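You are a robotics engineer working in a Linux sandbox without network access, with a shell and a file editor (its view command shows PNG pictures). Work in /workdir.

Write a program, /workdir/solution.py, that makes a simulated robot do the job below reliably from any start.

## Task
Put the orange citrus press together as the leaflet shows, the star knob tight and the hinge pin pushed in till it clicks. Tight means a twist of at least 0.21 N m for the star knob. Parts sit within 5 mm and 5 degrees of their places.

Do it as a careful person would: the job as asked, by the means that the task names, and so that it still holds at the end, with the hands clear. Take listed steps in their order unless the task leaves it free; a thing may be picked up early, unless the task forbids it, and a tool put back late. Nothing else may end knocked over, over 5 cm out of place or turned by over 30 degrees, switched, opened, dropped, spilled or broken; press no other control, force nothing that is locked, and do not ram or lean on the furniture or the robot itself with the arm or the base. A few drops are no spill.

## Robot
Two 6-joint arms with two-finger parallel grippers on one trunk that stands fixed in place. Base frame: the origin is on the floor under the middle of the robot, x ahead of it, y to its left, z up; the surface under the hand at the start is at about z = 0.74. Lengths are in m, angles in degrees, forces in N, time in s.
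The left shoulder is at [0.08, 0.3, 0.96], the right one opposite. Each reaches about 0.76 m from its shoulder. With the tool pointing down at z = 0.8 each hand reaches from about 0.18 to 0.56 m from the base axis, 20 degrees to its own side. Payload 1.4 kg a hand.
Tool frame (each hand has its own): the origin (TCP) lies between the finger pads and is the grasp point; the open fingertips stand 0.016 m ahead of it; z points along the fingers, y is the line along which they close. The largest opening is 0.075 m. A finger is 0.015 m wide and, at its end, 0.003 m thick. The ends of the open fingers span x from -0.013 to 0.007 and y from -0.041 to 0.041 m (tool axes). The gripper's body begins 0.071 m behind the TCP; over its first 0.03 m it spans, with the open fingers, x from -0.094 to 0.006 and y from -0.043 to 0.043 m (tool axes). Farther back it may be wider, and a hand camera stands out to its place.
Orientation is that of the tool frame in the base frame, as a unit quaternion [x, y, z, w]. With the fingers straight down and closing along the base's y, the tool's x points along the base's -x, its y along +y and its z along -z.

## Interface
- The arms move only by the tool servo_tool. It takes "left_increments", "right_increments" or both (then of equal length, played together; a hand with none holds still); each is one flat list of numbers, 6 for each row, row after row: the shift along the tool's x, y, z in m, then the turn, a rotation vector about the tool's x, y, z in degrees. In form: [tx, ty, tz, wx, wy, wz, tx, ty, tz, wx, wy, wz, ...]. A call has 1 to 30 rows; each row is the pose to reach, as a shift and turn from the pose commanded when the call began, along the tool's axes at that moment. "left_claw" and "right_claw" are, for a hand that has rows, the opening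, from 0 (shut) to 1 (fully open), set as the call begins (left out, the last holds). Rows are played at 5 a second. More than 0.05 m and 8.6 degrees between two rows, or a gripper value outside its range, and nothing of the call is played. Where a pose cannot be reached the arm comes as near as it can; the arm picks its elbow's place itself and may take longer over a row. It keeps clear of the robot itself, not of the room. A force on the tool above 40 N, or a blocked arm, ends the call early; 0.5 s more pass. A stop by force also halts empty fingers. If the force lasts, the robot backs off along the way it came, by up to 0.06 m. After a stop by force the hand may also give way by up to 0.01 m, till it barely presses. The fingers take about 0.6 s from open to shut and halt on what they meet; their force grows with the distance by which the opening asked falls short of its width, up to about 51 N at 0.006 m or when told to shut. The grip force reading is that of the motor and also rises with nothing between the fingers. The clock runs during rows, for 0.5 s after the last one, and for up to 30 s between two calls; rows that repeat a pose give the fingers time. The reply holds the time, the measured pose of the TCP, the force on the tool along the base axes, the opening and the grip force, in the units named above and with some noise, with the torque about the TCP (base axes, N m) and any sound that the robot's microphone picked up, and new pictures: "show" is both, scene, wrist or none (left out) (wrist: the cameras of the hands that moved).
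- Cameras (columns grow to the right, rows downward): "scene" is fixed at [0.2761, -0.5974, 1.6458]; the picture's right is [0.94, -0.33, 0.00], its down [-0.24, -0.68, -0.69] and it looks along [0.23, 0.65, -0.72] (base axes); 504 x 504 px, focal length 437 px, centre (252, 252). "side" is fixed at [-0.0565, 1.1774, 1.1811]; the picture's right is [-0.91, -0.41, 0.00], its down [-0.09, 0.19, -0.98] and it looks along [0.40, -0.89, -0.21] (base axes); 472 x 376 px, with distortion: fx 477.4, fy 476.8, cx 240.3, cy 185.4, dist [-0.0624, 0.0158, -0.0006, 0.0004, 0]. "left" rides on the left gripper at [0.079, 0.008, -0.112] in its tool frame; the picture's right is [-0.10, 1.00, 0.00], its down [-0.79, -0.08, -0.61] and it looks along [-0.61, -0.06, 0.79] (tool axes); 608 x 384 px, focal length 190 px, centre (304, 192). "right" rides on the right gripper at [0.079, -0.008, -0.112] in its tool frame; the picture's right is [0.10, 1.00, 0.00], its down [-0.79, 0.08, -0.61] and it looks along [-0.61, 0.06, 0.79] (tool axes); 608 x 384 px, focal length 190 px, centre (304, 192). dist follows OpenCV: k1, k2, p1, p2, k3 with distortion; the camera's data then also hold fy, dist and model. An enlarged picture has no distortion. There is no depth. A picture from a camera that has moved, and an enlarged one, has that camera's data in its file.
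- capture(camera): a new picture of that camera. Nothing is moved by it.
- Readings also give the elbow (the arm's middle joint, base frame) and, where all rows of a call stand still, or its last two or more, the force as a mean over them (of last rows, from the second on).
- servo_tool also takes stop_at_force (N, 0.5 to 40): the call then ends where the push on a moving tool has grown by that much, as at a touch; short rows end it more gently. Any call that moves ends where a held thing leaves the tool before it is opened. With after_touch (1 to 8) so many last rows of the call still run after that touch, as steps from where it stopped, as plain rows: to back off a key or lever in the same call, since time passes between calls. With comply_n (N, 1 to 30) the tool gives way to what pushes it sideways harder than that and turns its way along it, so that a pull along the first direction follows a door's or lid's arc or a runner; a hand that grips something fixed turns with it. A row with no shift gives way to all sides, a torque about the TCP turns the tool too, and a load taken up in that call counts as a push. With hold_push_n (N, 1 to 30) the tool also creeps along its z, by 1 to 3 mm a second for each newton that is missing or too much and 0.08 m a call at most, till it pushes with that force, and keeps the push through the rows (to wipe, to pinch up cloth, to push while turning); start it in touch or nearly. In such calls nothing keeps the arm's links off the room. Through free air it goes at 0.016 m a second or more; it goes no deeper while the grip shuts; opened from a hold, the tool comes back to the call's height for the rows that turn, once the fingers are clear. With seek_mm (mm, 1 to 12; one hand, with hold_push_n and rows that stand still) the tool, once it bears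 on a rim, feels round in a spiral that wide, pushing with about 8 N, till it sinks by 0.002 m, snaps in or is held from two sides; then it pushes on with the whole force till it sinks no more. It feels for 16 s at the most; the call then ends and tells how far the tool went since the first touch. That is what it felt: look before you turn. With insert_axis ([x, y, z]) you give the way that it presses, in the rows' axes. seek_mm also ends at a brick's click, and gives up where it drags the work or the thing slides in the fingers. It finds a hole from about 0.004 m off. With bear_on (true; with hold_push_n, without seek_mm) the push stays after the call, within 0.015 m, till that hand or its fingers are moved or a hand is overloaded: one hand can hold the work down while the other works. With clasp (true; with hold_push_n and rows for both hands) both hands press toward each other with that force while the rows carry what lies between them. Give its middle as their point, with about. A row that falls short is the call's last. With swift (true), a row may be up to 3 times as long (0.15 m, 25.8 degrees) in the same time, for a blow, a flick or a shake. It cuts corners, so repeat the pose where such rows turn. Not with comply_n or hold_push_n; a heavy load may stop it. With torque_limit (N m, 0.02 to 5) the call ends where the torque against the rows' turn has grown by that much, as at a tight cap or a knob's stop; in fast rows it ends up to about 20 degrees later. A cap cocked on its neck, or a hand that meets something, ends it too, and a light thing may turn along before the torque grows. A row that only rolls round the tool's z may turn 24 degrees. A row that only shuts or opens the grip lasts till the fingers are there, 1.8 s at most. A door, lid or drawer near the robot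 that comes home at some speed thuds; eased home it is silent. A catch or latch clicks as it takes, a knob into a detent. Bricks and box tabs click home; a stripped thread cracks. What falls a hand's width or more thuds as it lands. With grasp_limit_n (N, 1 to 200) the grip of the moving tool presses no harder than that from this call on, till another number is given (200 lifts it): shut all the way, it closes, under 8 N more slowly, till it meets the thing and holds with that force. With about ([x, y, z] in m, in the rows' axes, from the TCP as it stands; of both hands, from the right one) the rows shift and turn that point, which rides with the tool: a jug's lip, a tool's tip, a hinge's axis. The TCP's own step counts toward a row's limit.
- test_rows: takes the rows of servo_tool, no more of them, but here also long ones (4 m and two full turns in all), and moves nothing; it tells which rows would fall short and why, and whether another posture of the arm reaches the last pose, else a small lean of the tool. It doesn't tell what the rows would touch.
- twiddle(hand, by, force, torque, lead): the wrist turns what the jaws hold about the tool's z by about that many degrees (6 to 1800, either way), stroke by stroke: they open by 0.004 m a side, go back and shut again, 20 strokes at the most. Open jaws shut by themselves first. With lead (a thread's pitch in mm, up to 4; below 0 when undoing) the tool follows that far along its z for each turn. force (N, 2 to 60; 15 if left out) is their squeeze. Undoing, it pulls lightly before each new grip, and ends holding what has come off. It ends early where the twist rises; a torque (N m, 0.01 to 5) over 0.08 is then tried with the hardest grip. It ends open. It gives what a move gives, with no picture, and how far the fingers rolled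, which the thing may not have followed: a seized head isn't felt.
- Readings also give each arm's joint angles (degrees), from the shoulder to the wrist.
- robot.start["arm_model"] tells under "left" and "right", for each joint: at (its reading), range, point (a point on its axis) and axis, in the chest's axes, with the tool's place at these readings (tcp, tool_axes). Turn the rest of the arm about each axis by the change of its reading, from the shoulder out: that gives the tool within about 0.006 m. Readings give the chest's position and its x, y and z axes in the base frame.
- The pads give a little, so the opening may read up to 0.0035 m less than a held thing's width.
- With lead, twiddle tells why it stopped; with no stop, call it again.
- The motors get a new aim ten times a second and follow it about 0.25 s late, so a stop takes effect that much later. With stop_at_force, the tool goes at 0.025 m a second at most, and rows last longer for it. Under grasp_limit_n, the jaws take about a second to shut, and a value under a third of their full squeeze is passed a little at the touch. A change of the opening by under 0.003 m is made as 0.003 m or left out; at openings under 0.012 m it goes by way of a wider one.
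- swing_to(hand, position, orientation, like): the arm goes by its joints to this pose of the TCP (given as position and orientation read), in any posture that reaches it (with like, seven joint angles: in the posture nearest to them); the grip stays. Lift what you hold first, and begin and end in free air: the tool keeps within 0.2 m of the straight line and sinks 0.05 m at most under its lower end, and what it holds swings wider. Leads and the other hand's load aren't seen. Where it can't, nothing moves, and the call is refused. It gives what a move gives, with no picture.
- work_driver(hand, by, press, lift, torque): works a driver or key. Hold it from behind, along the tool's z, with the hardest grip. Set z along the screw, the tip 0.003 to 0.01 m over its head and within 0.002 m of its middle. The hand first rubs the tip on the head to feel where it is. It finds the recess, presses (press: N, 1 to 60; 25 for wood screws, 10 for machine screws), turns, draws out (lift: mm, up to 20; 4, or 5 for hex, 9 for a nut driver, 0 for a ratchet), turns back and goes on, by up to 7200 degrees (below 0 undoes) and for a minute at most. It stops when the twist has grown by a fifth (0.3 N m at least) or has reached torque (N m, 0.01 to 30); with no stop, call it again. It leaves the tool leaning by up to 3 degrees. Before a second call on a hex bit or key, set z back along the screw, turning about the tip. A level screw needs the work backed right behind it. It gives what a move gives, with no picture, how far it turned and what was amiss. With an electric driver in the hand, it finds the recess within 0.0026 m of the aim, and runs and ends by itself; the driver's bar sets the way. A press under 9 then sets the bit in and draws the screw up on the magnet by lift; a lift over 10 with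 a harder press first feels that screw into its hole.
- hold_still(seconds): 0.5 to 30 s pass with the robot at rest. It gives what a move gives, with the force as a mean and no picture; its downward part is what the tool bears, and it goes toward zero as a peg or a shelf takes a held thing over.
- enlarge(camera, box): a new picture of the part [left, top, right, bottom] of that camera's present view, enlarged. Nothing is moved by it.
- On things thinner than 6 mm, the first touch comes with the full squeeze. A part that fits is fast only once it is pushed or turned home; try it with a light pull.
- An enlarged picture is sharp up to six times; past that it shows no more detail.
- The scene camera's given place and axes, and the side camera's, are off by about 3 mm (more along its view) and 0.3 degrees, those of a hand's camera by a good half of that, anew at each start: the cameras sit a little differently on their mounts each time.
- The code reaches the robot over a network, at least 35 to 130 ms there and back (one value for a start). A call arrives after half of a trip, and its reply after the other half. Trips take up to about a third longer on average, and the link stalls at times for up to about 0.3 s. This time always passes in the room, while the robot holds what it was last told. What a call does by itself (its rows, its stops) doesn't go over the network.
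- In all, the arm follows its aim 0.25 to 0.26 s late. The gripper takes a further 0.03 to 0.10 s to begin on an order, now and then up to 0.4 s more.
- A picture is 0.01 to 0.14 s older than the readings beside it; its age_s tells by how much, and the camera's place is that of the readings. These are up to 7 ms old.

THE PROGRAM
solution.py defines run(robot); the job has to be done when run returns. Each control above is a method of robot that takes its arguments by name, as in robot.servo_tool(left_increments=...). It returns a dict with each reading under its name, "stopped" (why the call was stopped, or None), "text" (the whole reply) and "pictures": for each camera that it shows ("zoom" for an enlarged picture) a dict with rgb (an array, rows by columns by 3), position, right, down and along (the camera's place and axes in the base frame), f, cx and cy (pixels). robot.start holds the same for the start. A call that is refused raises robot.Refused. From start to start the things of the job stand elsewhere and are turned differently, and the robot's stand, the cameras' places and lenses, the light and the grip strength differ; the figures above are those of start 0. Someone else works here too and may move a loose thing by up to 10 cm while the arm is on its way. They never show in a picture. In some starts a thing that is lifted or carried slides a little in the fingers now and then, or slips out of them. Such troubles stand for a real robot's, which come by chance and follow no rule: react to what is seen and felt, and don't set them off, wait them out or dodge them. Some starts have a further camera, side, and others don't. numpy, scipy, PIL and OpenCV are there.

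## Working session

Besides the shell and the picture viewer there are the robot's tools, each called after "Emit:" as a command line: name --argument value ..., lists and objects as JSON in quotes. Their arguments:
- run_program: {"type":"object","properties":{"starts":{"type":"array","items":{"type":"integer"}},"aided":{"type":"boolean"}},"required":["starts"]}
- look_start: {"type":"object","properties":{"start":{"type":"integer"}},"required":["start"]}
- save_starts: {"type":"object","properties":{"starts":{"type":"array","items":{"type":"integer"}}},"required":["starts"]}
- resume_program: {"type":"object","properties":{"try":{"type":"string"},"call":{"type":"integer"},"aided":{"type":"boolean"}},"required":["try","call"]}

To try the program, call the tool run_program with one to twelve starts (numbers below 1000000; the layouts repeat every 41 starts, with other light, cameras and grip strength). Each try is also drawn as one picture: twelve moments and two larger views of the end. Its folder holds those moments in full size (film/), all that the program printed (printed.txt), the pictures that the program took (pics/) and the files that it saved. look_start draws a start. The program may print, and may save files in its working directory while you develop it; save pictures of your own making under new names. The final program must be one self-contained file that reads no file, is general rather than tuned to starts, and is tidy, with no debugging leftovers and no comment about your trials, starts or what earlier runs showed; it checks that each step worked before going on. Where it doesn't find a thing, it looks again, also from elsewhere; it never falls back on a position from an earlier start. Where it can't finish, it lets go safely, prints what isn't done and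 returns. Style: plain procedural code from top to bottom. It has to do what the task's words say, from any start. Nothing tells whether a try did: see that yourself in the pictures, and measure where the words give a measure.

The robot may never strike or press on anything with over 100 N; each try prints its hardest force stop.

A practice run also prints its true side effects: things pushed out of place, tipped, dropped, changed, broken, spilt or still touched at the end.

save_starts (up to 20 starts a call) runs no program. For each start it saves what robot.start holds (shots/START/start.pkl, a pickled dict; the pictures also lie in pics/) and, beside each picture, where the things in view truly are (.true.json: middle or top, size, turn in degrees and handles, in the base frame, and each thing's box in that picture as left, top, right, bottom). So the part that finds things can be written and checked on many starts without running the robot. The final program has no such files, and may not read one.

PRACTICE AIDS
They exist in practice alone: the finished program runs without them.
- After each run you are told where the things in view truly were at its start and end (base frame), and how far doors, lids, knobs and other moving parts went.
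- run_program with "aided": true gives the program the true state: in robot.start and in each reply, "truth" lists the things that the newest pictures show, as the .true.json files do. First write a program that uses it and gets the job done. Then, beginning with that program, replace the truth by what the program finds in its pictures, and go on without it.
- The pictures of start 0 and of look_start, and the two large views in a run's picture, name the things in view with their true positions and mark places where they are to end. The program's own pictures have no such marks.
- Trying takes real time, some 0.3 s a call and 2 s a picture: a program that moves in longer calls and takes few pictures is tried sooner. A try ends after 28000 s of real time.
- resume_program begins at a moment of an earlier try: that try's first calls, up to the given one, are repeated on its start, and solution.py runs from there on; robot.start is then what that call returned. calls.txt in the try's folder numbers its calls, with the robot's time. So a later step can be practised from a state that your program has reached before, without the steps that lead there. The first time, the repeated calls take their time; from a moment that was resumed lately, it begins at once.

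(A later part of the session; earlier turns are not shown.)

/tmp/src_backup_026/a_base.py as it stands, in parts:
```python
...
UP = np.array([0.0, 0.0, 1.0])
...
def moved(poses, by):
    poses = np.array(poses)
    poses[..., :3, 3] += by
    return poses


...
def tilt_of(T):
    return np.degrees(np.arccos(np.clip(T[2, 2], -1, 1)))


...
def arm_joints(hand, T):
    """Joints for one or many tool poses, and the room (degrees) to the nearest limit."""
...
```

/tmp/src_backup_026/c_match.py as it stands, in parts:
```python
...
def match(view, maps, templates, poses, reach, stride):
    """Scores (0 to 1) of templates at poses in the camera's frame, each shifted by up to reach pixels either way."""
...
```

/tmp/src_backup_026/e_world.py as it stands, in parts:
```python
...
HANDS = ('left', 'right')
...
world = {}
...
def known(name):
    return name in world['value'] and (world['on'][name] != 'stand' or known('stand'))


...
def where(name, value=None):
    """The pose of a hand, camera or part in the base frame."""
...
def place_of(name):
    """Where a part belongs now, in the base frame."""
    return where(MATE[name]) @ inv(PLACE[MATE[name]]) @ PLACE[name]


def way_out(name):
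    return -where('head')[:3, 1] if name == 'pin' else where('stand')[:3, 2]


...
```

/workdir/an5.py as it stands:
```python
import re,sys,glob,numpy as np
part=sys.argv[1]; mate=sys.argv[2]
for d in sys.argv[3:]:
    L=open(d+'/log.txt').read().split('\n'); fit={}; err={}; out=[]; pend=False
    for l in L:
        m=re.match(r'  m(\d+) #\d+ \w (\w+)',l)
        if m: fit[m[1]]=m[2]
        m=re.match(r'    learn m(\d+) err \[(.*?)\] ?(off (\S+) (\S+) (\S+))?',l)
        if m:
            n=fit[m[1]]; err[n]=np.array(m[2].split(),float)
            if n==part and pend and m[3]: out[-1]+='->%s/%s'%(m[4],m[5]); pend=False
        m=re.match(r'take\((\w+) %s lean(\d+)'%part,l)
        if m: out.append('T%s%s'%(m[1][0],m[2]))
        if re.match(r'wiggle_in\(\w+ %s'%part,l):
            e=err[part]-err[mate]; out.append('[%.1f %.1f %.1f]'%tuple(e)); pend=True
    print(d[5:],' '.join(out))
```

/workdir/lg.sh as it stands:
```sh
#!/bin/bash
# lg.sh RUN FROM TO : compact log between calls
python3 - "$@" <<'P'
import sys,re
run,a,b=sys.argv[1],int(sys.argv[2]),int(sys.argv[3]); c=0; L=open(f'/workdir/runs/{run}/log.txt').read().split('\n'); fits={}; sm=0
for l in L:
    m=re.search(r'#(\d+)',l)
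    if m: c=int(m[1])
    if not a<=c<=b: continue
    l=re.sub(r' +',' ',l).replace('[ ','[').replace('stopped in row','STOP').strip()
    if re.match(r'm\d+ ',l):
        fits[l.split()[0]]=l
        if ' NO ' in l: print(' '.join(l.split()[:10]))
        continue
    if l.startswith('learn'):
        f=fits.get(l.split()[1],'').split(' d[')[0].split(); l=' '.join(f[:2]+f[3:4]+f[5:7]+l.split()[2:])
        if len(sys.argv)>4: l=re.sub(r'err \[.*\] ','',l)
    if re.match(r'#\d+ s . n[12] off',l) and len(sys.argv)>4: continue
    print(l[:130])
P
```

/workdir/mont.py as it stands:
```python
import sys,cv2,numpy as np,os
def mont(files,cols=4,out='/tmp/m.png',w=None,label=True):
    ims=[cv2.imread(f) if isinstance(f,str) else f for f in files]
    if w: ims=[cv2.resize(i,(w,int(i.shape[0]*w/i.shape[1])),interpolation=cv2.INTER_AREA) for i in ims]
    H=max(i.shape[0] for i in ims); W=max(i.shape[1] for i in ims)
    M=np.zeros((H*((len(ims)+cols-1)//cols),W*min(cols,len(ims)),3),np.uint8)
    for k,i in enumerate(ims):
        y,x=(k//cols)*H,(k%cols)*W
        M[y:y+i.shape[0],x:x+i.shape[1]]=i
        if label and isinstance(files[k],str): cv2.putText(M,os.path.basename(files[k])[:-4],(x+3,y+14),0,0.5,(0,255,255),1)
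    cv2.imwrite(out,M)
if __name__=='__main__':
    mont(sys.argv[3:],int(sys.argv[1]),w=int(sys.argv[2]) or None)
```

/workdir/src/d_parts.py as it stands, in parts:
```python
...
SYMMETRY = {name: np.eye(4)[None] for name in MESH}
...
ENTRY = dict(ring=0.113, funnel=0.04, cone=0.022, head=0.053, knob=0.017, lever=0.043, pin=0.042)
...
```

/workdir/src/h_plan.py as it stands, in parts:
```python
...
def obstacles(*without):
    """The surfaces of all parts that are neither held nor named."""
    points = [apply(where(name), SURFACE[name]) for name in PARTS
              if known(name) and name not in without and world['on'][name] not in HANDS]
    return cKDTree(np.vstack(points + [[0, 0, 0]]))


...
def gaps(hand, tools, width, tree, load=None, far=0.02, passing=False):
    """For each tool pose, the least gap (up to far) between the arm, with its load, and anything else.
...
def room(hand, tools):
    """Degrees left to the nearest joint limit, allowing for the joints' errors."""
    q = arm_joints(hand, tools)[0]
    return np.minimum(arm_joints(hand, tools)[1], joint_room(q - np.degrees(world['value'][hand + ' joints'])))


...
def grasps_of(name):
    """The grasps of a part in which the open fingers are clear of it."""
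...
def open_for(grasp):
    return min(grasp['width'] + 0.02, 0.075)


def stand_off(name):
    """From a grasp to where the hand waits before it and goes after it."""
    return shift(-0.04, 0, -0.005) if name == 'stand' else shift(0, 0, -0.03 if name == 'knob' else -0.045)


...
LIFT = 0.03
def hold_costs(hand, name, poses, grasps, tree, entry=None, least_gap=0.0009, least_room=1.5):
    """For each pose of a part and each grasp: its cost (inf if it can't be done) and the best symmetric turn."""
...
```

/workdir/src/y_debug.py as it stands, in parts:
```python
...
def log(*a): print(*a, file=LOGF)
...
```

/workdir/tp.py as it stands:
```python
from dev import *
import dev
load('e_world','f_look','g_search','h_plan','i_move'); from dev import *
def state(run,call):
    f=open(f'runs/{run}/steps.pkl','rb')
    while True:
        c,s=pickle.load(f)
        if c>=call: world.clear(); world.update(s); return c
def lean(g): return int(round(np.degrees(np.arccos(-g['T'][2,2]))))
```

```bash
cd /workdir && cat > /tmp/t69.py <<'P'
import sys; sys.path.insert(0,'/workdir')
from tp import *
for run,call in (('029_start69',89),('029_start77',87),('029_start68',161)):
    print(run,state(run,call), 'far',world['far'], 'known',known('funnel'))
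    if not known('funnel'):
        print(state(run,call+8),known('funnel'))
    T=where('funnel'); print(T[:3,3].round(3),'tilt',tilt_of(T), 'joints err',np.degrees(world['value']['right joints']).round(1))
    grasps=grasps_of('funnel'); tree=obstacles('funnel')
    tools=T@SYMMETRY['funnel'][None]@np.array([g['T'] for g in grasps])[:,None]
    r=np.minimum(room('right',tools),room('right',tools@stand_off('funnel')))
    r2=np.minimum(r,room('right',moved(tools,LIFT*UP)))
    for gi,g in enumerate(grasps):
        k=r2[gi].argmax()
        if r2[gi,k]>-6:
            print(lean(g),g['fits'],'room %.1f %.1f'%(r[gi,k],r2[gi,k]),'gaps',(1000*gaps('right',np.array([tools[gi,k],tools[gi,k]@stand_off('funnel')]),open_for(g),tree)).round(1), arm_joints('right',tools[gi,k])[0].round(0))
    c=hold_costs('right','funnel',T[None],grasps,tree,least_gap=-0.002)[0][0]; print('first',np.isfinite(c).sum(),c.min())
    for h in HANDS:
        c=hold_costs(h,'funnel',place_of('funnel')[None],grasps,tree,entry=ENTRY['funnel']*way_out('funnel'))[0][0]; print('last',h,[lean(g) for g,x in zip(grasps,c) if np.isfinite(x)])
P
python3 /tmp/t69.py; cat src/a_base.py | sed -n 75,130p
```

```text
029_start69 90 far 0.7544394840697439 known True
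[ 0.658 -0.213  0.751] tilt 41.38251373442174 joints err [0. 0. 0. 0. 0. 0.]
first 0 inf
last left [20, 15, 10, 5, 0, 5, 10, 15, 20, 25, 30, 35, 40, 45, 50, 55, 60, 65, 20, 15, 10, 5, 0, 5, 10, 15, 20, 25, 30, 35, 40, 45, 50, 55, 60, 65]
last right [45, 50, 55, 65, 45, 50, 55, 60, 65]
029_start77 88 far 0.7721329608150589 known True
[ 0.676 -0.272  0.751] tilt 42.13479542980532 joints err [0. 0. 0. 0. 0. 0.]
first 0 inf
last left [20, 15, 10, 5, 0, 5, 10, 15, 20, 25, 30, 35, 40, 45, 50, 55, 60, 65, 20, 15, 10, 5, 0, 5, 10, 15, 20, 25, 30, 35, 40, 45, 50, 55, 60, 65]
last right [50, 55, 65, 45, 50, 55, 60, 65]
029_start68 170 far 0.7179988870907469 known True
[ 0.62  -0.111  0.759] tilt 56.77664351782097 joints err [-0.5  0.3  0.5  0.6  0.7 -0.9]
first 0 inf
last left [20, 15, 10, 5, 0, 5, 10, 15, 20, 25, 30, 35, 40, 45, 50, 55, 60, 65, 20, 15, 10, 5, 0, 5, 10, 15, 20, 25, 30, 35, 40, 45, 50, 55, 60, 65]
last right [45, 50, 55, 60, 65, 40, 45, 50, 55, 60, 65]
    return pose(R, A[:3, 3] + s * (B[:3, 3] - A[:3, 3]))


def yaw_of(T):
    return np.degrees(np.arctan2(T[1, 0], T[0, 0]))


def tilt_of(T):
    return np.degrees(np.arccos(np.clip(T[2, 2], -1, 1)))


def wrap(degrees, period=360.0):
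    return (degrees + period / 2) % period - period / 2


# ---------------------------------------------------------------- the arms

SHOULDER = {'left': np.array([0.06, 0.3, 0.96]), 'right': np.array([0.06, -0.3, 0.96])}
UPPER_ARM, FOREARM, WRIST_LINK, SHOULDER_OUT, ELBOW_BEND = 0.264, 0.2522, 0.074, 0.02, 13.75
WRIST_TO_TCP = np.array([0.044, 0.0, 0.1665])
JOINT_LOW = np.array([-148.0, -88, 14, -88, -88, -118])
JOINT_HIGH = np.array([148.0, 118, 175, 88, 88, 118])


def arm_pose(hand, q):
    """Tool pose for joints (azimuth, shoulder, elbow, pitch, side swing, roll)."""
    a2, a3, pitch = np.radians([q[1], q[1] + q[2] - ELBOW_BEND, q[1] + q[2] + q[3]])
    r = SHOULDER_OUT + UPPER_ARM * np.sin(a2) + FOREARM * np.sin(a3) + WRIST_LINK * np.sin(pitch)
    h = UPPER_ARM * np.cos(a2) + FOREARM * np.cos(a3) + WRIST_LINK * np.cos(pitch)
    R = rot('z', q[0]) @ rot('y', np.degrees(pitch)) @ rot('x', q[4]) @ rot('z', q[5])
    return pose(R, SHOULDER[hand] + rot('z', q[0]) @ [r, 0, h] + R @ WRIST_TO_TCP)


def arm_joints(hand, T):
    """Joints for one or many tool poses, and the room (degrees) to the nearest limit."""
    R, p = T[..., :3, :3], T[..., :3, 3]
    w = p - R @ WRIST_TO_TCP - SHOULDER[hand]
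    az = np.arctan2(w[..., 1], w[..., 0])
    c, s = np.cos(az)[..., None], np.sin(az)[..., None]
    row0, row1 = c * R[..., 0, :] + s * R[..., 1, :], c * R[..., 1, :] - s * R[..., 0, :]
    swing = -np.arcsin(np.clip(row1[..., 2], -1, 1))
    pitch = np.arctan2(row0[..., 2], R[..., 2, 2]) % (2 * np.pi)
    roll = np.arctan2(row1[..., 0], row1[..., 1])
    r = np.hypot(w[..., 0], w[..., 1]) - SHOULDER_OUT - WRIST_LINK * np.sin(pitch)
    h = w[..., 2] - WRIST_LINK * np.cos(pitch)
    cos_bend = (r * r + h * h - UPPER_ARM ** 2 - FOREARM ** 2) / (2 * UPPER_ARM * FOREARM)
    bend = np.arccos(np.clip(cos_bend, -1, 1))
    a2 = np.arctan2(r, h) - np.arctan2(FOREARM * np.sin(bend), UPPER_ARM + FOREARM * np.cos(bend))
    a3 = bend + np.radians(ELBOW_BEND)
    q = np.degrees(np.stack([az, a2, a3, pitch - a2 - a3, swing, roll], -1))
    return q, joint_room(q) - 100 * np.maximum(cos_bend - 1, 0)


def joint_room(q):
    """Degrees to the nearest joint limit; a nearly straight elbow counts as one."""
    return np.minimum(np.minimum(q - JOINT_LOW, JOINT_HIGH - q).min(-1), 0.5 * (q[..., 2] - JOINT_LOW[2]) - 5)
```

```bash
cd /workdir && cat tplan.py | head -60; cat > /tmp/t69.py <<'P'
import sys; sys.path.insert(0,'/workdir')
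from tp import *
for run,call in (('029_start69',89),('029_start77',87),('029_start73',122),('029_start74',90),('029_start62',80)):
    print(run,state(run,call))
    T=where('funnel'); print(T[:3,3].round(3),'tilt',tilt_of(T),'axis',T[:3,2].round(2))
    grasps=grasps_of('funnel'); tree=obstacles('funnel')
    tools=T@SYMMETRY['funnel'][None]@np.array([g['T'] for g in grasps])[:,None]
    r0=room('right',tools); r=room('right',tools@stand_off('funnel')); r2=room('right',moved(tools,LIFT*UP))
    G=gaps('right',tools.reshape(-1,4,4),0.025,tree).reshape(r0.shape)
    m=np.minimum(r0,np.minimum(r,r2))-1000*(G<-0.002)
    for gi in np.argsort(-m.max(1))[:5]:
        g=grasps[gi]; k=m[gi].argmax()
        print('  ',lean(g),g['fits'],'room %.1f %.1f %.1f'%(r0[gi,k],r[gi,k],r2[gi,k]),'gap %.1f'%(1000*G[gi,k]), arm_joints('right',tools[gi,k])[0].round(0), tools[gi,k][:3,3].round(3), tools[gi,k][:3,2].round(2))
P
python3 /tmp/t69.py; ls runs/029_start69/pics | head -5; python3 mont.py 2 600 runs/029_start69/v004.jpg runs/029_start77/v004.jpg
```

```text
from tp import *
Tr=pickle.load(open('truth.pkl','rb'))
class R: pass
def setup(s,seed=0):
    dice=np.random.default_rng(seed+s)
    r=R(); r.start=pickle.load(open(f'shots/{s}/start.pkl','rb')); begin(r)
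    b=Tr[s].get('parts board')
    if not b: return False
    believe('board',shift(*b['centre'][:2],TABLE)@turn('z',wrap(b['yaw'],90)),spread(.001,1))
    for n in PARTS:
        t=Tr[s].get(TN[n])
        if not t: return False
        c=t['centre']; yaw=t['yaw']+90*(n=='pin'); rest=(0,0)
        if n=='funnel' and t['tilt']>10: rest=(0,t['tilt']); yaw=dice.uniform(0,360)
        if n=='lever' and t['tilt']>5: rest=(0,t['tilt'])
        if n=='knob' and t['tilt']>10: rest=(t['tilt'],0); yaw=-90+wrap(yaw+90,180) if s!=34 else yaw
        fl=TABLE if n=='stand' or not over_board(np.array(c)) else BOARD_TOP
        believe(n,shift(c[0],c[1],fl)@turn('z',yaw)@rest_pose(n,rest),spread(.001,1))
    world['far']=max(corners(name)[:, 0].max() for name in ['board', 'stand'] + loose_parts()) + 0.03
    return True
def do(n,out,**k):
    t=time.time(); w=choose_carry(n,**k); n=w['name']
    tool=where(n)@w['grasp']['T']
    out.append(f"{n}({w['hand'][0]} l{lean(w['grasp'])} {w['cost']:.1f}{' %.0fs'%(time.time()-t) if time.time()-t>6 else ''})")
    world['tried'].append((n,w['hand'],w['grasp']['T']))
    if w['spot'] is not None: world['value'][n]=w['spot']
    return w['spot'] is None
if __name__=='__main__':
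  for s in map(int,sys.argv[1:]):
    if not setup(s): print(s,'skip'); continue
    out=[]; t=time.time()
    try:
      for k in range(8):
        if stand_is_handy(): break
        g,path=choose_stand_carry()
        swept = cKDTree(carried(path, MESH['stand base']['shell']).reshape(-1, 3))
        bl=[name for name in loose_parts() if swept.query(corners(name))[0].min() < 0.012 and not over_board(corners(name), 0.01).all()]
        if bl: do(bl[0],out,keep_clear=swept); continue
        out.append('st'); world['value']['stand']=path[-1]
      for n in PARTS[1:]:
        for k in range(9):
            if do(n,out): break
        believe(n,PLACE[n],spread(.001,1),'stand')
    except Trouble as e: out.append('!!! '+str(e))
    print(s,len(out),' '.join(out),'%.0fs'%(time.time()-t),flush=True)
029_start69 90
[ 0.658 -0.213  0.751] tilt 41.38251373442174 axis [ 0.66 -0.06  0.75]
   65 True room -35.8 -26.6 -39.8 gap 20.0 [  7.  83.  14.  58. -16.   1.] [ 0.68  -0.175  0.802] [ 0.38  0.32 -0.87]
   65 True room -37.9 -28.2 -41.5 gap 20.0 [ 2. 83. 14. 59. -4.  3.] [ 0.69  -0.261  0.787] [ 0.4   0.09 -0.91]
   60 True room -54.8 -48.6 -59.0 gap 20.0 [  7.  82.  14.  64. -16.   0.] [ 0.681 -0.175  0.803] [ 0.3   0.32 -0.9 ]
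   60 True room -56.4 -51.6 -60.5 gap 20.0 [ 5. 82. 14. 67.  9. 13.] [ 0.682 -0.259  0.795] [ 0.3  -0.13 -0.94]
   55 True room -71.7 -68.9 -76.1 gap 20.0 [  7.  82.  14.  69. -16.  -1.] [ 0.678 -0.177  0.806] [ 0.21  0.3  -0.93]
029_start77 88
[ 0.676 -0.272  0.751] tilt 42.13479542980532 axis [ 0.59 -0.32  0.74]
   65 True room -27.8 -17.0 -31.3 gap 20.0 [ -3.  84.  14.  52. -29.   6.] [ 0.699 -0.25   0.811] [ 0.47  0.45 -0.75]
   65 True room -32.5 -21.9 -35.8 gap 20.0 [-4. 84. 14. 57. -3. 16.] [ 0.69  -0.33   0.784] [ 0.43  0.01 -0.9 ]
   60 True room -46.7 -38.8 -50.5 gap 20.0 [ -3.  83.  14.  58. -29.   3.] [ 0.7   -0.25   0.812] [ 0.4   0.46 -0.79]
   60 True room -50.5 -42.8 -54.1 gap 20.0 [-5. 84. 14. 62. -4. 15.] [ 0.691 -0.33   0.784] [ 0.35  0.04 -0.94]
   55 True room -63.6 -59.1 -67.7 gap 20.0 [ -3.  83.  14.  64. -29.   0.] [ 0.697 -0.252  0.814] [ 0.32  0.47 -0.82]
029_start73 124
[ 0.637 -0.151  0.75 ] tilt 42.093437066698186 axis [ 0.61 -0.28  0.74]
   65 True room 6.8 12.7 4.7 gap 20.0 [  6.  73.  38.  34. -38.   6.] [ 0.65  -0.134  0.815] [ 0.39  0.66 -0.64]
   65 True room 1.6 10.8 -3.4 gap 14.8 [  4.  79.  27.  45. -12.  15.] [ 0.663 -0.208  0.776] [ 0.46  0.25 -0.85]
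   60 True room -14.2 -6.7 -17.3 gap 20.0 [  6.  84.  14.  53. -39.   2.] [ 0.651 -0.134  0.815] [ 0.31  0.66 -0.68]
   60 True room -19.4 -9.7 -22.2 gap 15.3 [  4.  85.  14.  57. -14.  14.] [ 0.664 -0.208  0.777] [ 0.38  0.27 -0.89]
   55 True room -30.2 -25.9 -33.7 gap 20.0 [  6.  83.  14.  60. -39.  -2.] [ 0.649 -0.137  0.817] [ 0.24  0.65 -0.72]
029_start74 91
[ 0.647 -0.305  0.75 ] tilt 42.355165134124576 axis [ 0.04 -0.67  0.74]
   65 True room 37.7 43.4 37.8 gap 15.6 [-10.  53.  99. -39. -27.  35.] [ 0.646 -0.306  0.817] [ 0.89  0.3  -0.34]
   60 True room 35.3 40.7 35.3 gap 15.2 [-11.  53.  95. -30. -31.  32.] [ 0.647 -0.307  0.818] [ 0.84  0.36 -0.4 ]
   55 True room 33.3 38.3 33.1 gap 17.0 [-12.  53.  91. -20. -34.  29.] [ 0.642 -0.307  0.819] [ 0.8   0.4  -0.45]
   65 True room 33.3 37.7 32.9 gap -0.5 [-8. 51. 91. -1.  5. 50.] [ 0.615 -0.362  0.769] [ 0.62 -0.18 -0.77]
   60 True room 30.8 35.0 30.4 gap 2.2 [-10.  52.  86.   5.   0.  49.] [ 0.615 -0.362  0.769] [ 0.59 -0.1  -0.8 ]
029_start62 82
[ 0.56  -0.218  0.75 ] tilt 41.15246438807456 axis [0.63 0.19 0.75]
   65 True room 21.4 23.7 19.9 gap 20.0 [ 8. 55. 67. 33. 10. -1.] [ 0.594 -0.252  0.798] [ 0.43 -0.11 -0.89]
   65 True room 21.3 23.6 19.9 gap 20.0 [14. 56. 67. 34. -1. -2.] [ 0.577 -0.166  0.791] [ 0.39  0.12 -0.91]
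   60 True room 15.1 16.9 13.2 gap 20.0 [ 8. 61. 54. 45. 10. -1.] [ 0.595 -0.251  0.798] [ 0.35 -0.12 -0.93]
   60 True room 15.0 16.8 13.2 gap 20.0 [14. 62. 54. 45. -1. -2.] [ 0.578 -0.166  0.791] [ 0.31  0.1  -0.95]
   55 True room 7.5 8.4 4.3 gap 20.0 [14. 69. 39. 58. -1. -2.] [ 0.575 -0.167  0.795] [ 0.23  0.07 -0.97]
000_left.json
000_left.png
000_right.json
000_right.png
000_scene.json[ WARN:0@0.006] global loadsave.cpp:275 findDecoder imread_('runs/029_start69/v004.jpg'): can't open/read file: check file path/integrity
[ WARN:0@0.006] global loadsave.cpp:275 findDecoder imread_('runs/029_start77/v004.jpg'): can't open/read file: check file path/integrity
Traceback (most recent call last):
  File "/workdir/mont.py", line 13, in <module>
    mont(sys.argv[3:],int(sys.argv[1]),w=int(sys.argv[2]) or None)
    ~~~~^^^^^^^^^^^^^^^^^^^^^^^^^^^^^^^^^^^^^^^^^^^^^^^^^^^^^^^^^^
  File "/workdir/mont.py", line 4, in mont
    if w: ims=[cv2.resize(i,(w,int(i.shape[0]*w/i.shape[1])),interpolation=cv2.INTER_AREA) for i in ims]
                                   ^^^^^^^
AttributeError: 'NoneType' object has no attribute 'shape'
```

View /tmp/m.png

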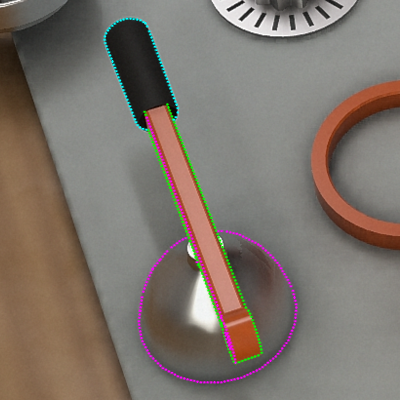

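```bash
cd /workdir && ./lg.sh 029_start68 120 168 | grep -v ' NO .*funnel\|funnel NO' | cut -c1-120 | head -64; grep -n '^1[3-6][0-9]' runs/029_start68/calls.txt | sed -n 20,32p | cut -c1-250
```

```text
m127 #120 ring sc0.62 ev65 err [-13.2 -2.3 1.1] off 112.1 0.5 0.3
m129 #120 stand sc0.80 ev56 err [-12.7 -1.3 0. ]
#121 s l n5 12 off [0.6 1.8 1.3] 0.3 F[0 -1 0] w8.1
line_up(left ring . 0.091) #121
m130 #122 ring sc0.59 ev62 err [-12.3 -2.3 1.2] off 93.3 2.0 0.2
m132 #122 stand sc0.80 ev56 err [-12.6 -1.2 0. ]
#123 s l n1 off [-0.1 -0.4 -0.2] 0.3 F[2 -1 0] w8.1
m133 #124 ring sc0.59 ev61 err [-12.7 -3.1 1. ] off 91.1 0.3 0.3
m135 #124 stand sc0.80 ev53 err [-12.8 -1.3 -0. ]
slide_in(left ring .) #124
#125 s l n7 14 off [-1. -1.7 1. ] 0.4 F[0 0 0] w8.1
m136 #126 ring sc0.55 ev56 err [-13.8 -3.8 0.6] off 79.7 1.8 0.3
m138 #126 stand sc0.81 ev56 err [-13.1 -1.3 -0. ]
#127 s l n22 14 off [-1.1 -0.1 38.1] 0.5 F[-4 0 3] w8.1 STOP 15 (left hand): the force on the tool changed by as much as
m140 #128 ring~ sc0.52 ev40 err [-12.7 -1.4 -0.2] off 39.7 1.1 2.1
m141 #128 stand sc0.57 ev48 err [-13.1 -1.4 -0. ]
#129 s l n12 14 off [-0.3 -0.8 37.9] 1.6 F[-4 2 2] w8.1 STOP 5 (left hand): the force on the tool changed by as much as 
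m142 #130 ring sc0.51 ev39 err [-12.3 -1.8 -0.6] off 39.3 0.5 1.8
m144 #130 stand sc0.60 ev54 err [-13. -1.4 -0. ]
#131 s l n11 14 off [-0.2 -0.6 37.9] 1.3 F[-3 1 3] w8.1 STOP 4 (left hand): the force on the tool changed by as much as 
m145 #132 ring sc0.52 ev39 err [-12.4 -1.7 0.6] off 39.5 0.7 1.8
m147 #132 stand sc0.63 ev59 err [-13. -1.4 -0. ]
leave(left ring) #132
#133 s l n1 on off [0.1 0. 0.2] 0.1 F[-2 0 3] w8.1
#134 s l n3 on w=20 200 off [0.3 0.7 -0.1] 0.3 F[-2 0 1] w20.2
#135 s l n6 off [-0. -0.4 -3. ] 0.1 F[1 0 -3] w20.2
m148 #136 stand sc0.31 ev13 err [-13.9 -1.1 -0. ]
m149 #136 l ring NO sc0.01 ev-20 su1 co0.12 len555
m150 #136 l ring~ NO sc0.15 ev-16 su16 co0.47 len508
m151 #137 stand sc0.54 ev44 err [-14.2 -1.2 -0. ]
m152 #137 l ring NO sc0.01 ev-20 su1 co0.14 len554
m153 #137 l ring~ NO sc0.23 ev7 su3 co0.46 len489
m154 #138 stand sc0.56 ev48 err [-14.4 -1.2 -0. ]
m155 #138 l ring NO sc0.01 ev-20 su1 co0.13 len550
m156 #138 l ring~ NO sc0.09 ev-16 su9 co0.29 len516
TROUBLE the ring arm is not where it was
recover() #138
#139 s l n3 on w=20 200 off [0.1 -0.5 -2.9] 0.1 F[0 -1 -2] w20.2
#140 s l n6 off [-0.5 0.5 -1. ] 0.0 F[0 1 -2] w20.2
look_below(left) #140
m157 #141 ring~ sc0.71 ev76 err [-13.7 -1.3 0.8] off 2.2 0.8 1.0
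next_step() #141
take(right funnel lean50 w5) #141
#142 s l n25 off [-2. -0.7 0.7] 0.6 F[-2 2 2] w20.2
#143 s r n14 w=25 off [-1.4 1.4 -1.1] 0.5 F[-2 2 0] w25.5
#144 s r n14 on w=25 off [-2.2 0.7 0.7] 0.4 F[-3 -1 0] w25.5
m158 #145 funnel sc0.54 ev47 err [-6. -11.1 -0.8]
#146 s r n3 off [0.1 -0.2 0.1] 0.2 F[-2 -1 0] w25.5
m161 #147 funnel~ sc0.52 ev51 err [-5.3 -9.1 -1.1]
#148 s r n2 off [2.4 0.1 0.6] 0.7 F[-3 -1 0] w25.5
m162 #149 funnel sc0.52 ev52 err [-5.2 -9.2 -1.1]
#150 s r n6 16 off [-1.5 0.1 -0.3] 0.6 F[-3 -1 1] w25.5
#151 s r n2 off [-1. -0.8 -1.3] 0.3 F[-4 -1 1] w25.5
#152 s r n1 off [1.1 0.6 0.9] 0.2 F[-4 -1 1] w25.5
#153 s r n1 off [0.6 1. 0.2] 0.2 F[-1 0 2] w25.5
#154 s r n3 on w=0 200 off [-1.6 -0.2 -2. ] 0.4 F[-2 0 1] w2.8
#155 s r n1 on off [-0.5 0.2 -0.8] 0.5 F[-4 0 2] w2.8
#156 s r n5 off [-2. 1. -4.1] 0.7 F[0 -1 -4] w2.8
m164 #157 funnel sc0.52 ev34 err [-4.2 -10.2 0.4]
bring(right funnel .) #157
#158 s r n23 off [142.8 -237.8 14.1] 30.5 F[0 -1 0] w0.0 STOP 12 (right hand): the held thing left the tool; the command
TROUBLE the right arm was stopped on its way
recover() #158
#159 s r n3 on w=20 200 off [-0.1 0.1 0. ] 0.1 F[0 -1 0] w19.9
149:149 164.8 s enlarge
150:150 167.3 s servo_tool
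151:151 168.3 s servo_tool
152:152 169.1 s servo_tool
153:153 169.9 s servo_tool
154:154 171.3 s servo_tool
155:155 172.1 s servo_tool
156:156 173.7 s servo_tool
157:157 173.8 s enlarge
158:158 177.8 s servo_tool
159:159 179.6 s servo_tool
160:160 181.5 s servo_tool
161:161 185.7 s servo_tool
```

View /workdir/runs/029_start68/film.png

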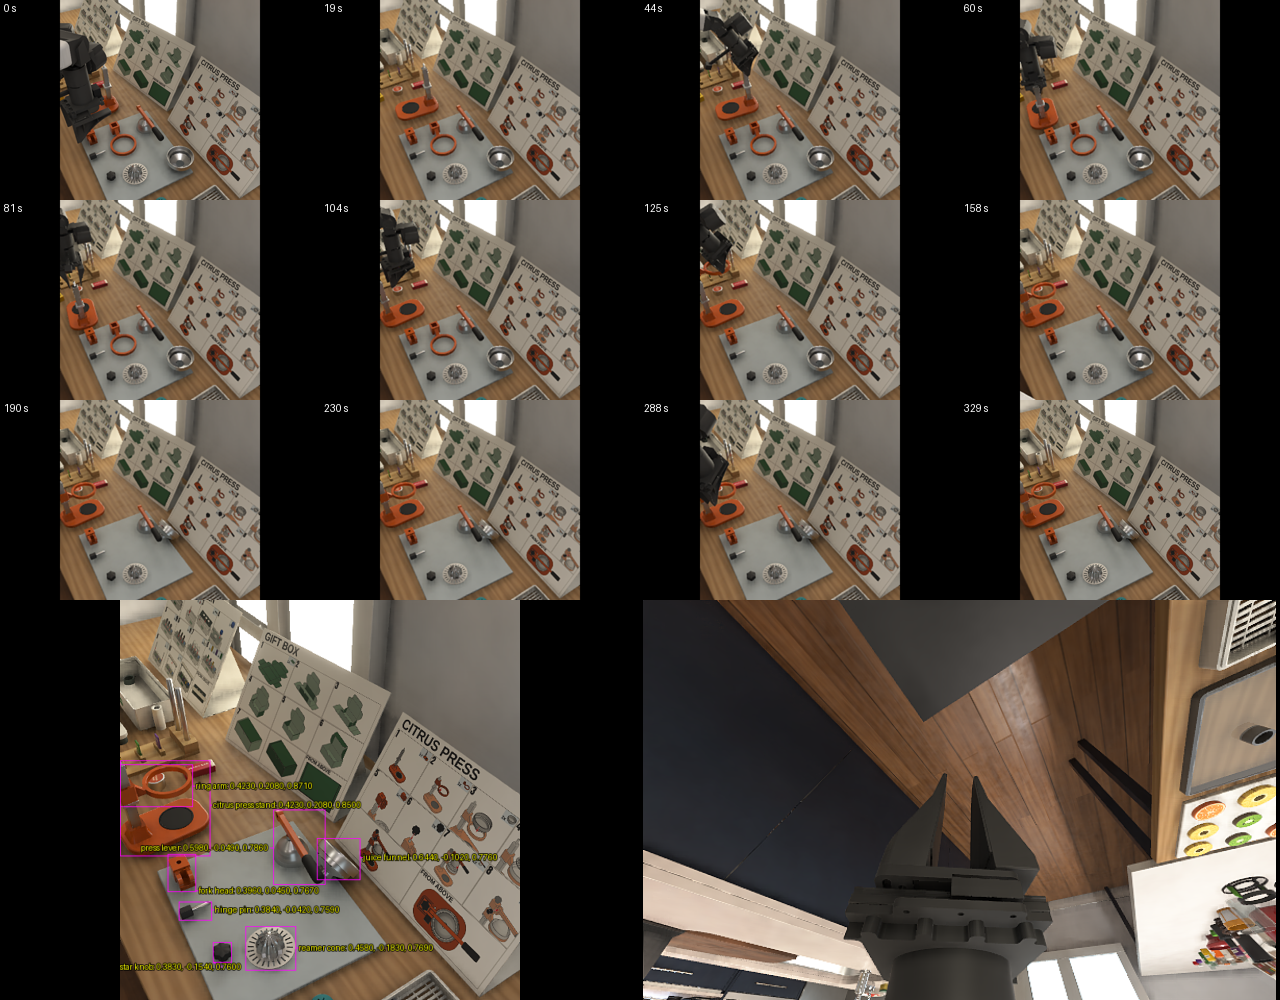

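```bash
cd /workdir && ./lg.sh 029_start65 124 250 | grep -v 'feel \|n1 on 16\|stand sc' | cut -c1-125 | head -50; echo; grep ' feel' runs/029_start65/log.txt | sed -n '1,40p' | tr -s ' ' | awk 'NR%3==1'
```

```text
m125 #124 ring sc0.80 ev51 err [-1.4 6.4 -0.4]
next_step() #124
take(left ring lean30 w11) #124
#125 s r n26 off [-1. -0.3 -0.4] 0.4 F[-1 -1 0] w44.5
#126 s l n20 w=31 off [-1.6 1.8 -1.8] 0.4 F[0 0 0] w30.9
#127 s l n19 on w=31 off [-1.2 3.6 -3.4] 0.4 F[-4 4 0] w30.9
m127 #128 ring sc0.79 ev93 err [0.4 4.3 1. ]
#129 s l n2 off [-0.7 1.2 -2.1] 0.6 F[-1 1 -1] w30.9
m130 #130 ring~ sc0.77 ev93 err [0.7 4.6 2. ]
#131 s l n6 16 off [-0.1 -0.3 2.2] 0.5 F[-4 4 1] w30.9
#132 s l n2 off [-0. -0.2 0.4] 0.4 F[-1 1 1] w30.9
#133 s l n3 on w=0 200 off [0.8 -0.4 0.4] 0.3 F[-3 2 2] w7.8
#134 s l n1 on off [0.4 -0.3 0. ] 0.1 F[-3 3 0] w7.8
#135 s l n5 off [-0.8 0.8 -4.1] 0.0 F[2 -4 -4] w7.8
m132 #136 ring~ sc0.78 ev90 err [0.7 3.4 3.2]
bring(left ring .) #136
#137 s l n17 off [12.6 -1. 5.2] 3.1 F[1 0 -1] w7.0
line_up(left ring . 0.113) #137
m133 #138 l ring NO sc0.02 ev-20 su1 co0.51 len598
m134 #138 l ring~ NO sc0.26 ev0 su16 co0.68 len670
m135 #138 l ring NO sc0.02 ev-20 su1 co0.51 len598
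m136 #138 ring~ sc0.33 ev16 err [-6.8 3.6 -5.3] off 95.0 19.2 16.9
#139 s l n11 off [7. 0.2 -0.4] 2.4 F[1 0 -2] w7.0
#140 s l n3 off [6.5 0.4 0.7] 1.4 F[2 0 -2] w7.0
#141 s l n2 off [5.3 -0.4 0.8] 1.2 F[7 0 1] w7.0
#142 s l n2 off [1.5 0.3 1.1] 0.5 F[8 -1 2] w7.0
m138 #143 l ring NO sc0.11 ev-7 su2 co0.54 len698
m139 #143 ring~ sc0.43 ev25 err [-5.4 5.8 -1. ] off 102.3 13.9 11.7
#144 s l n8 off [-1.1 -2.6 -4.8] 0.3 F[5 1 0] w6.8
#145 s l n2 off [0. -1.2 -0.7] 0.3 F[3 0 -3] w6.6
#146 s l n1 off [0.4 -0.3 -0.1] 0.2 F[3 0 -2] w6.6
m141 #147 l ring NO sc0.16 ev-3 su5 co0.80 len669
m142 #147 ring~ sc0.72 ev70 err [-1.8 4. -2.8] off 98.7 8.0 7.1
#148 s l n6 off [1.2 -0.1 -5.3] 1.1 F[3 0 -4] w6.6
EXTRA left hand out of reach, approached as far as the arm can row 2 (row 2: joint 4 at its end (1 is at the shoulder); short
#149 s l n2 off [0.2 -0.2 -5.3] 0.8 F[7 -2 0] w6.6
EXTRA left hand out of reach, approached as far as the arm can row 2 (row 2: joint 4 at its end (1 is at the shoulder); short
#150 s l n2 off [-1.4 -0.1 -5.8] 0.5 F[9 -1 0] w6.6
EXTRA left hand out of reach, approached as far as the arm can row 2 (row 2: joint 4 at its end (1 is at the shoulder); short
#151 s l n2 off [-1.6 -0. -5.7] 0.5 F[9 -3 0] w6.6
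m144 #152 l ring NO sc0.19 ev2 su3 co0.86 len700
m145 #152 ring~ sc0.72 ev83 err [-1.6 4.4 -3.4] off 100.4 1.5 5.7
EXTRA left hand out of reach, approached as far as the arm can row 2 (row 2: joint 4 at its end (1 is at the shoulder); short
#153 s l n5 off [-3.3 0.8 -6.8] 5.7 F[9 -2 0] w6.6
EXTRA left hand out of reach, approached as far as the arm can row 2 (row 2: joint 4 at its end (1 is at the shoulder); short
#154 s l n5 off [-4. -0.2 -7. ] 5.5 F[6 0 -2] w6.6
EXTRA left hand out of reach, approached as far as the arm can row 2 (row 2: joint 4 at its end (1 is at the shoulder); short
#155 s l n5 off [-5.9 -0.3 -8.4] 4.9 F[2 1 -2] w6.6
EXTRA left hand out of reach, approached as far as the arm can row 2 (row 2: joint 4 at its end (1 is at the shoulder); short
#156 s l n5 off [-6.2 -0.5 -8.7] 4.7 F[3 1 -2] w6.6

 feel 1 [ 2.3 -0.4 -0.3] [87.7 3.4 0.6]
 feel 4 [ 4. -0.5 -0.4] [87.4 1.2 0.8]
 feel 7 [ 4. -0.8 -0.3] [87.2 1.6 1. ]
 feel 10 [4. 0.2 0.9] [87.5 3.1 1.4]
 feel 13 [ 4. -1.2 1.6] [87.2 0.8 1. ]
 feel 16 [4. 0.5 2.5] [87.5 2.4 1.1]
 feel 19 [ 4. -1.4 1.5] [88.2 1.3 0.8]
 feel 22 [4. 0.4 2.3] [87.7 5.1 1.4]
 feel 0 [ 4. -0.2 1.3] [84.9 7.7 0.7]
 feel 2 [4. 0.2 1. ] [84.4 4.3 0.8]
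 feel 4 [ 4. -0.1 2.1] [83.2 6.9 1.1]
 feel 7 [ 4. -0.9 2. ] [83. 3.5 0.8]
 feel 9 [4. 0.7 2.5] [82.4 4.7 1. ]
 feel 12 [ 4. -0.9 2.7] [82.5 4.5 0.8]
```

```bash
cd /workdir && ./lg.sh 029_start71 75 152 q | grep -v 'feel \|n1 on 16\|stand sc' | cut -c1-110 | head -80
```

```text
#79 s l n6 12 off [-1.2 1.4 0.3] 0.3 F[0 -1 1] w7.7
line_up(left ring . 0.091) #79
m90 #80 ring sc0.60 ev61 off 92.4 1.9 0.2
m93 #84 ring sc0.61 ev62 off 91.7 0.2 0.2
slide_in(left ring .) #84
#85 s l n7 14 off [-0.5 -0.6 -0.3] 0.4 F[-2 0 0] w7.7
m97 #86 ring~ sc0.56 ev54 off 79.4 1.9 1.3
#87 s l n21 14 off [-1.4 -0.1 59.9] 1.1 F[-4 0 2] w7.7 STOP 9 (left hand): the force on the tool changed by as
m99 #88 l ring NO sc0.03 ev-17 su1 co0.67 len524
m100 #88 l ring~ NO sc0.20 ev-2 su8 co0.80 len471
m101 #88 l ring NO sc0.03 ev-17 su1 co0.67 len524
m102 #88 l ring~ NO sc0.20 ev1 su5 co0.64 len366
TROUBLE the ring arm is not in the fingers as it was
recover() #88
leave(left ring) #88
#89 s l n1 on off [-0.3 0.1 0.1] 0.1 F[-2 0 3] w7.7
#90 s l n3 on w=20 200 off [-0.1 -0.2 0.7] 0.2 F[0 0 0] w19.6
#91 s l n6 off [0.8 0. -3.4] 0.2 F[1 -1 -2] w19.6
m104 #92 l ring NO sc0.13 ev-7 su3 co0.70 len676
m105 #92 l ring~ NO sc0.26 ev14 su2 co0.75 len647
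m107 #93 l ring NO sc0.13 ev-5 su3 co0.69 len678
m108 #93 l ring~ NO sc0.26 ev16 su1 co0.80 len644
m110 #94 l ring NO sc0.12 ev-5 su1 co0.69 len669
m111 #94 ring~ sc0.60 ev62 off 74.5 0.2 6.9
#95 s l n3 on w=20 200 off [0.9 0. -3.2] 0.1 F[1 0 -1] w19.6
#96 s l n6 off [0.1 -0.1 1.9] 0.3 F[-3 2 -2] w19.6
look_below(left) #96
next_step() #96
take(left ring lean30 w11) #96
#97 s l n5 w=31 off [-1.1 0.3 -0. ] 0.7 F[1 -2 0] w30.8
m112 #98 ring sc0.73 ev84 off 74.3 0.2 6.9
#99 s l n6 16 off [0.2 0.4 0.8] 0.2 F[0 0 1] w30.8
#101 s l n3 on w=0 200 off [-0.2 1.9 -0.7] 0.5 F[-3 0 0] w8.0
#102 s l n19 14 off [0.7 0.5 58.7] 5.6 F[-5 1 4] w7.7 STOP 7 (left hand): the force on the tool changed by as 
m114 #103 l ring NO sc0.07 ev-12 su1 co0.76 len527
m115 #103 ring~ sc0.34 ev15 off 68.4 2.3 7.1
#104 s l n17 14 off [1.8 0.3 59.8] 5.5 F[-6 1 5] w8.0 STOP 5 (left hand): the force on the tool changed by as 
m117 #105 l ring NO sc0.08 ev-10 su1 co0.74 len524
m118 #105 ring~ sc0.66 ev53 off 73.9 1.2 9.8
#106 s l n17 14 off [1. -0. 57.5] 7.8 F[-6 0 4] w8.0 STOP 5 (left hand): the force on the tool changed by as m
m120 #107 l ring NO sc0.07 ev-11 su1 co0.76 len484
m121 #107 ring~ sc0.71 ev61 off 74.5 1.1 10.9
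leave(left ring) #107
#108 s l n1 on off [0.1 0. -0. ] 0.3 F[-7 1 7] w8.0
#109 s l n3 on w=20 200 off [-0. -0.2 1.6] 0.2 F[1 0 1] w19.9
#110 s l n6 off [1.6 -0.5 -5.9] 0.5 F[-1 1 -3] w19.9
m125 #111 ring~ sc0.70 ev79 off 75.0 1.4 6.8
m127 #112 ring sc0.70 ev79 off 74.8 1.3 6.8
m130 #113 ring sc0.70 ev80 off 74.8 1.2 6.9
next_step() #113
take(left ring lean20 w11) #113
#114 s l n5 w=31 off [-0. 0.6 2.6] 0.6 F[-5 0 -2] w30.8
m132 #115 ring sc0.75 ev86 off 74.7 1.1 6.9
m134 #117 ring sc0.76 ev91 off 74.7 1.1 6.9
#118 s l n6 16 off [-1.1 -0.8 -0. ] 0.8 F[-1 0 1] w30.8
#122 s l n3 on w=0 200 off [1.4 -0.1 0.4] 0.6 F[-1 0 0] w8.0
#123 s l n18 14 off [0.3 -1. 58. ] 5.0 F[-4 1 2] w8.0 STOP 6 (left hand): the force on the tool changed by as 
m137 #124 ring~ sc0.77 ev84 off 75.0 3.1 10.8
#125 s l n16 14 off [0.8 -0.7 55.1] 8.0 F[-2 0 5] w8.0 STOP 6 (left hand): the force on the tool changed by as
m139 #126 l ring NO sc0.09 ev-10 su2 co0.83 len583
m140 #126 ring~ sc0.78 ev90 off 74.6 1.6 12.1
#127 s l n17 14 off [1.7 -0.9 55. ] 9.5 F[-5 1 5] w8.0 STOP 5 (left hand): the force on the tool changed by as
m142 #128 l ring NO sc0.16 ev1 su1 co0.79 len556
m143 #128 ring~ sc0.78 ev81 off 75.3 1.4 12.8
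leave(left ring) #128
#129 s l n1 on off [0.2 -0. 0.3] 0.3 F[1 1 8] w8.0
#130 s l n3 on w=20 200 off [0.3 -0. 1.7] 0.2 F[0 0 0] w19.9
#131 s l n6 off [2. 1.4 -5.8] 1.3 F[2 1 -1] w19.9
m147 #132 ring~ sc0.74 ev88 off 75.9 0.9 8.3
m149 #133 ring sc0.74 ev88 off 75.7 0.7 8.4
m152 #134 ring sc0.73 ev87 off 75.7 0.7 8.4
next_step() #134
take(left ring lean20 w11) #134
#135 s l n5 w=31 off [-1.1 0.4 1.5] 0.5 F[-5 2 -3] w31.1
m154 #136 ring sc0.69 ev79 off 75.7 0.7 8.4
#137 s l n6 16 off [-1. -0.2 1. ] 0.4 F[0 1 1] w31.1
#140 s l n3 on w=0 200 off [1.4 1.5 -0.1] 1.3 F[0 -1 0] w8.0
#141 s l n19 14 off [-0.1 0.9 56.5] 5.7 F[-4 2 3] w8.0 STOP 8 (left hand): the force on the tool changed by as
m156 #142 l ring NO sc0.22 ev4 su6 co0.65 len573
m157 #142 ring~ sc0.37 ev25 off 64.9 5.2 9.5
```

```bash
cd /workdir && cat > an6.py <<'P'
import re,sys
part=sys.argv[1]
for d in sys.argv[2:]:
    L=open(d+'/log.txt').read().split('\n'); on=False; out=[]; fit={}; last=None; n=0; pend=False; err={}
    for l in L:
        m=re.match(r'  m(\d+) #\d+ \w (\w+)',l)
        if m: fit[m[1]]=m[2]
        m=re.match(r'    learn m(\d+) err \[(.*?)\] ?(off (\S+) (\S+) (\S+))?',l)
        if m:
            err[fit[m[1]]]=list(map(float,m[2].split()))
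            if fit[m[1]]==part and pend and m[3]: out[-1]+=' n%d read %s -> %s/%s/%s'%(n,last,m[4],m[5],m[6]); pend=False
        if re.match(r'feel_in\(\w+ %s'%part,l):
            mate=dict(lever='head',funnel='ring',pin='head',cone='funnel',ring='stand',head='stand')[part]
            out.append('['+' '.join('%.1f'%(a-b) for a,b in zip(err[part],err[mate]))+']'); pend=True; n=0
        m=re.match(r' +feel (\d+) \[(.*?)\] \[(.*?)\]',l)
        if m and pend: n+=1; last='/'.join(m[3].split()[:2])+' st'+m[1]
    print(d[9:],' | '.join(out))
P
python3 an6.py lever runs/029_*; python3 an6.py funnel runs/029_*; python3 an5.py lever head runs/026_* | cut -c1-150
```

```text
start62 [0.6 -0.8 0.0] n12 read 14.3/0.7 st4 -> 14.7/0.9/0.8
start65 [1.1 -0.1 -1.6] n9 read 13.9/0.5 st2 -> 20.0/0.9/3.9 | [0.6 -0.8 -0.9] n10 read 14.1/0.8 st2 -> 19.9/0.7/3.6 | [0.9 -0.8 -0.6] n6 read 13.4/0.9 st0 -> 13.6/0.6/0.2
start66 [0.3 -1.2 -0.5] n11 read 12.4/0.7 st2 -> 20.4/1.1/5.5 | [1.5 -0.8 -1.1] n7 read 13.2/0.4 st0 -> 13.4/0.4/0.4
start67 [0.0 1.9 -0.6] n6 read 14./0.3 st0 -> 13.9/0.4/0.4
start68 
start69 
start70 [0.6 -0.5 -0.6] n11 read 12.4/1.5 st2 -> 19.7/1.9/4.6 | [0.1 -0.1 -0.8] n7 read 13.9/1.1 st0 -> 14.1/1.2/0.4
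start71 [0.3 -0.2 -0.7] n10 read 13.7/0.3 st3 -> 13.9/0.6/0.5
start73 [0.4 0.7 -0.4] n8 read 13.6/0.5 st2 -> 19.2/0.3/3.0 | [0.4 0.2 -1.3] n9 read 13.8/0.5 st3 -> 20.1/1.1/4.1 | [1.6 0.4 -1.4] n7 read 13.7/0.3 st1 -> 14.1/0.2/0.3
start74 [0.3 0.2 -0.8] n8 read 13.8/0.7 st1 -> 20.5/0.6/3.8 | [0.5 2.2 -0.6] n7 read 13.1/0.7 st0 -> 13.4/1.0/0.2
start77 
start79 [0.2 0.2 0.1] n8 read 14.3/0.4 st0 -> 14.3/0.1/0.3
start62 [-3.1 3.2 0.2] n13 read 4.3/1. st5 -> 5.6/0.6/1.2
start65 [0.6 0.8 -1.5] n6 read 4.8/0.5 st0 -> 5.2/0.6/0.3
start66 [0.7 -0.5 -0.8] n12 read 5./0.8 st3 -> 8.6/3.3/3.3 | [0.9 -2.4 0.2] n13 read 5.3/0.8 st6 -> 8.3/2.6/3.6 | [0.4 2.0 -1.4] n9 read 4./0.9 st2 -> 4.3/1.4/0.4
start67 [0.2 4.1 -0.2] n6 read 4.8/1.3 st3 -> 5.8/1.6/0.7
start68 
start69 
start70 [-0.3 0.5 -0.1] n6 read 5.1/0.8 st1 -> 4.9/1.2/0.8
start71 [-1.7 1.9 0.5] n11 read 4.2/0.9 st3 -> 4.2/1.2/0.2
start73 [0.6 0.5 -0.1] n12 read 2.9/1.9 st4 -> 4.5/2.5/1.8
start74 [-1.2 -1.2 0.1] n24 read 5.4/3.6 st16 -> 9.9/4.8/5.0 | [0.3 -0.1 -1.6] n6 read 4.8/1. st0 -> 5.3/1.0/0.6
start77 
start79 [0.0 -0.5 0.6] n13 read 4.4/0.4 st6 -> 4.6/1.3/0.7
026_start41 Tl60 Tl20 [1.2 1.1 0.9]->14.2/0.4
026_start44 Tr45 Tr15 Tl20 [0.8 0.9 -1.0]->15.4/0.2
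026_start45 Tr45 Tl20 [0.5 0.3 -1.0]->13.7/0.3
026_start47 Tl50 Tl20 [-0.5 1.0 -0.4]->15.1/0.3
026_start50 Tl20 Tr15 Tl10 [0.5 -0.1 -1.1]->19.4/1.6 [1.2 -1.0 -1.3]->19.3/2.8 [1.5 -0.8 -1.6]->19.3/2.3 [0.4 -1.1 -1.3]->14.2/0.9
026_start54 Tl50 Tl20 [1.6 4.2 -0.8]->19.6/2.3 [1.2 2.5 -0.9]->14.6/0.1
026_start56 Tr45 Tl20 [0.3 0.7 -1.2]->18.4/2.5 [0.4 0.1 -1.0]->14.3/0.7
026_start58 Tl20 [1.2 1.0 -0.5]->15.0/1.0
026_start59 Tl50 Tl20 [0.9 0.2 -2.1]->19.7/1.7 [1.8 -1.2 -1.0]->14.5/0.8
026_start60 Tl40 Tl20 [2.1 -0.2 -1.9]->14.3/1.5
026_start61 Tl45 Tl20 [0.3 0.9 -1.2]->15.3/0.4
026_start64 
```

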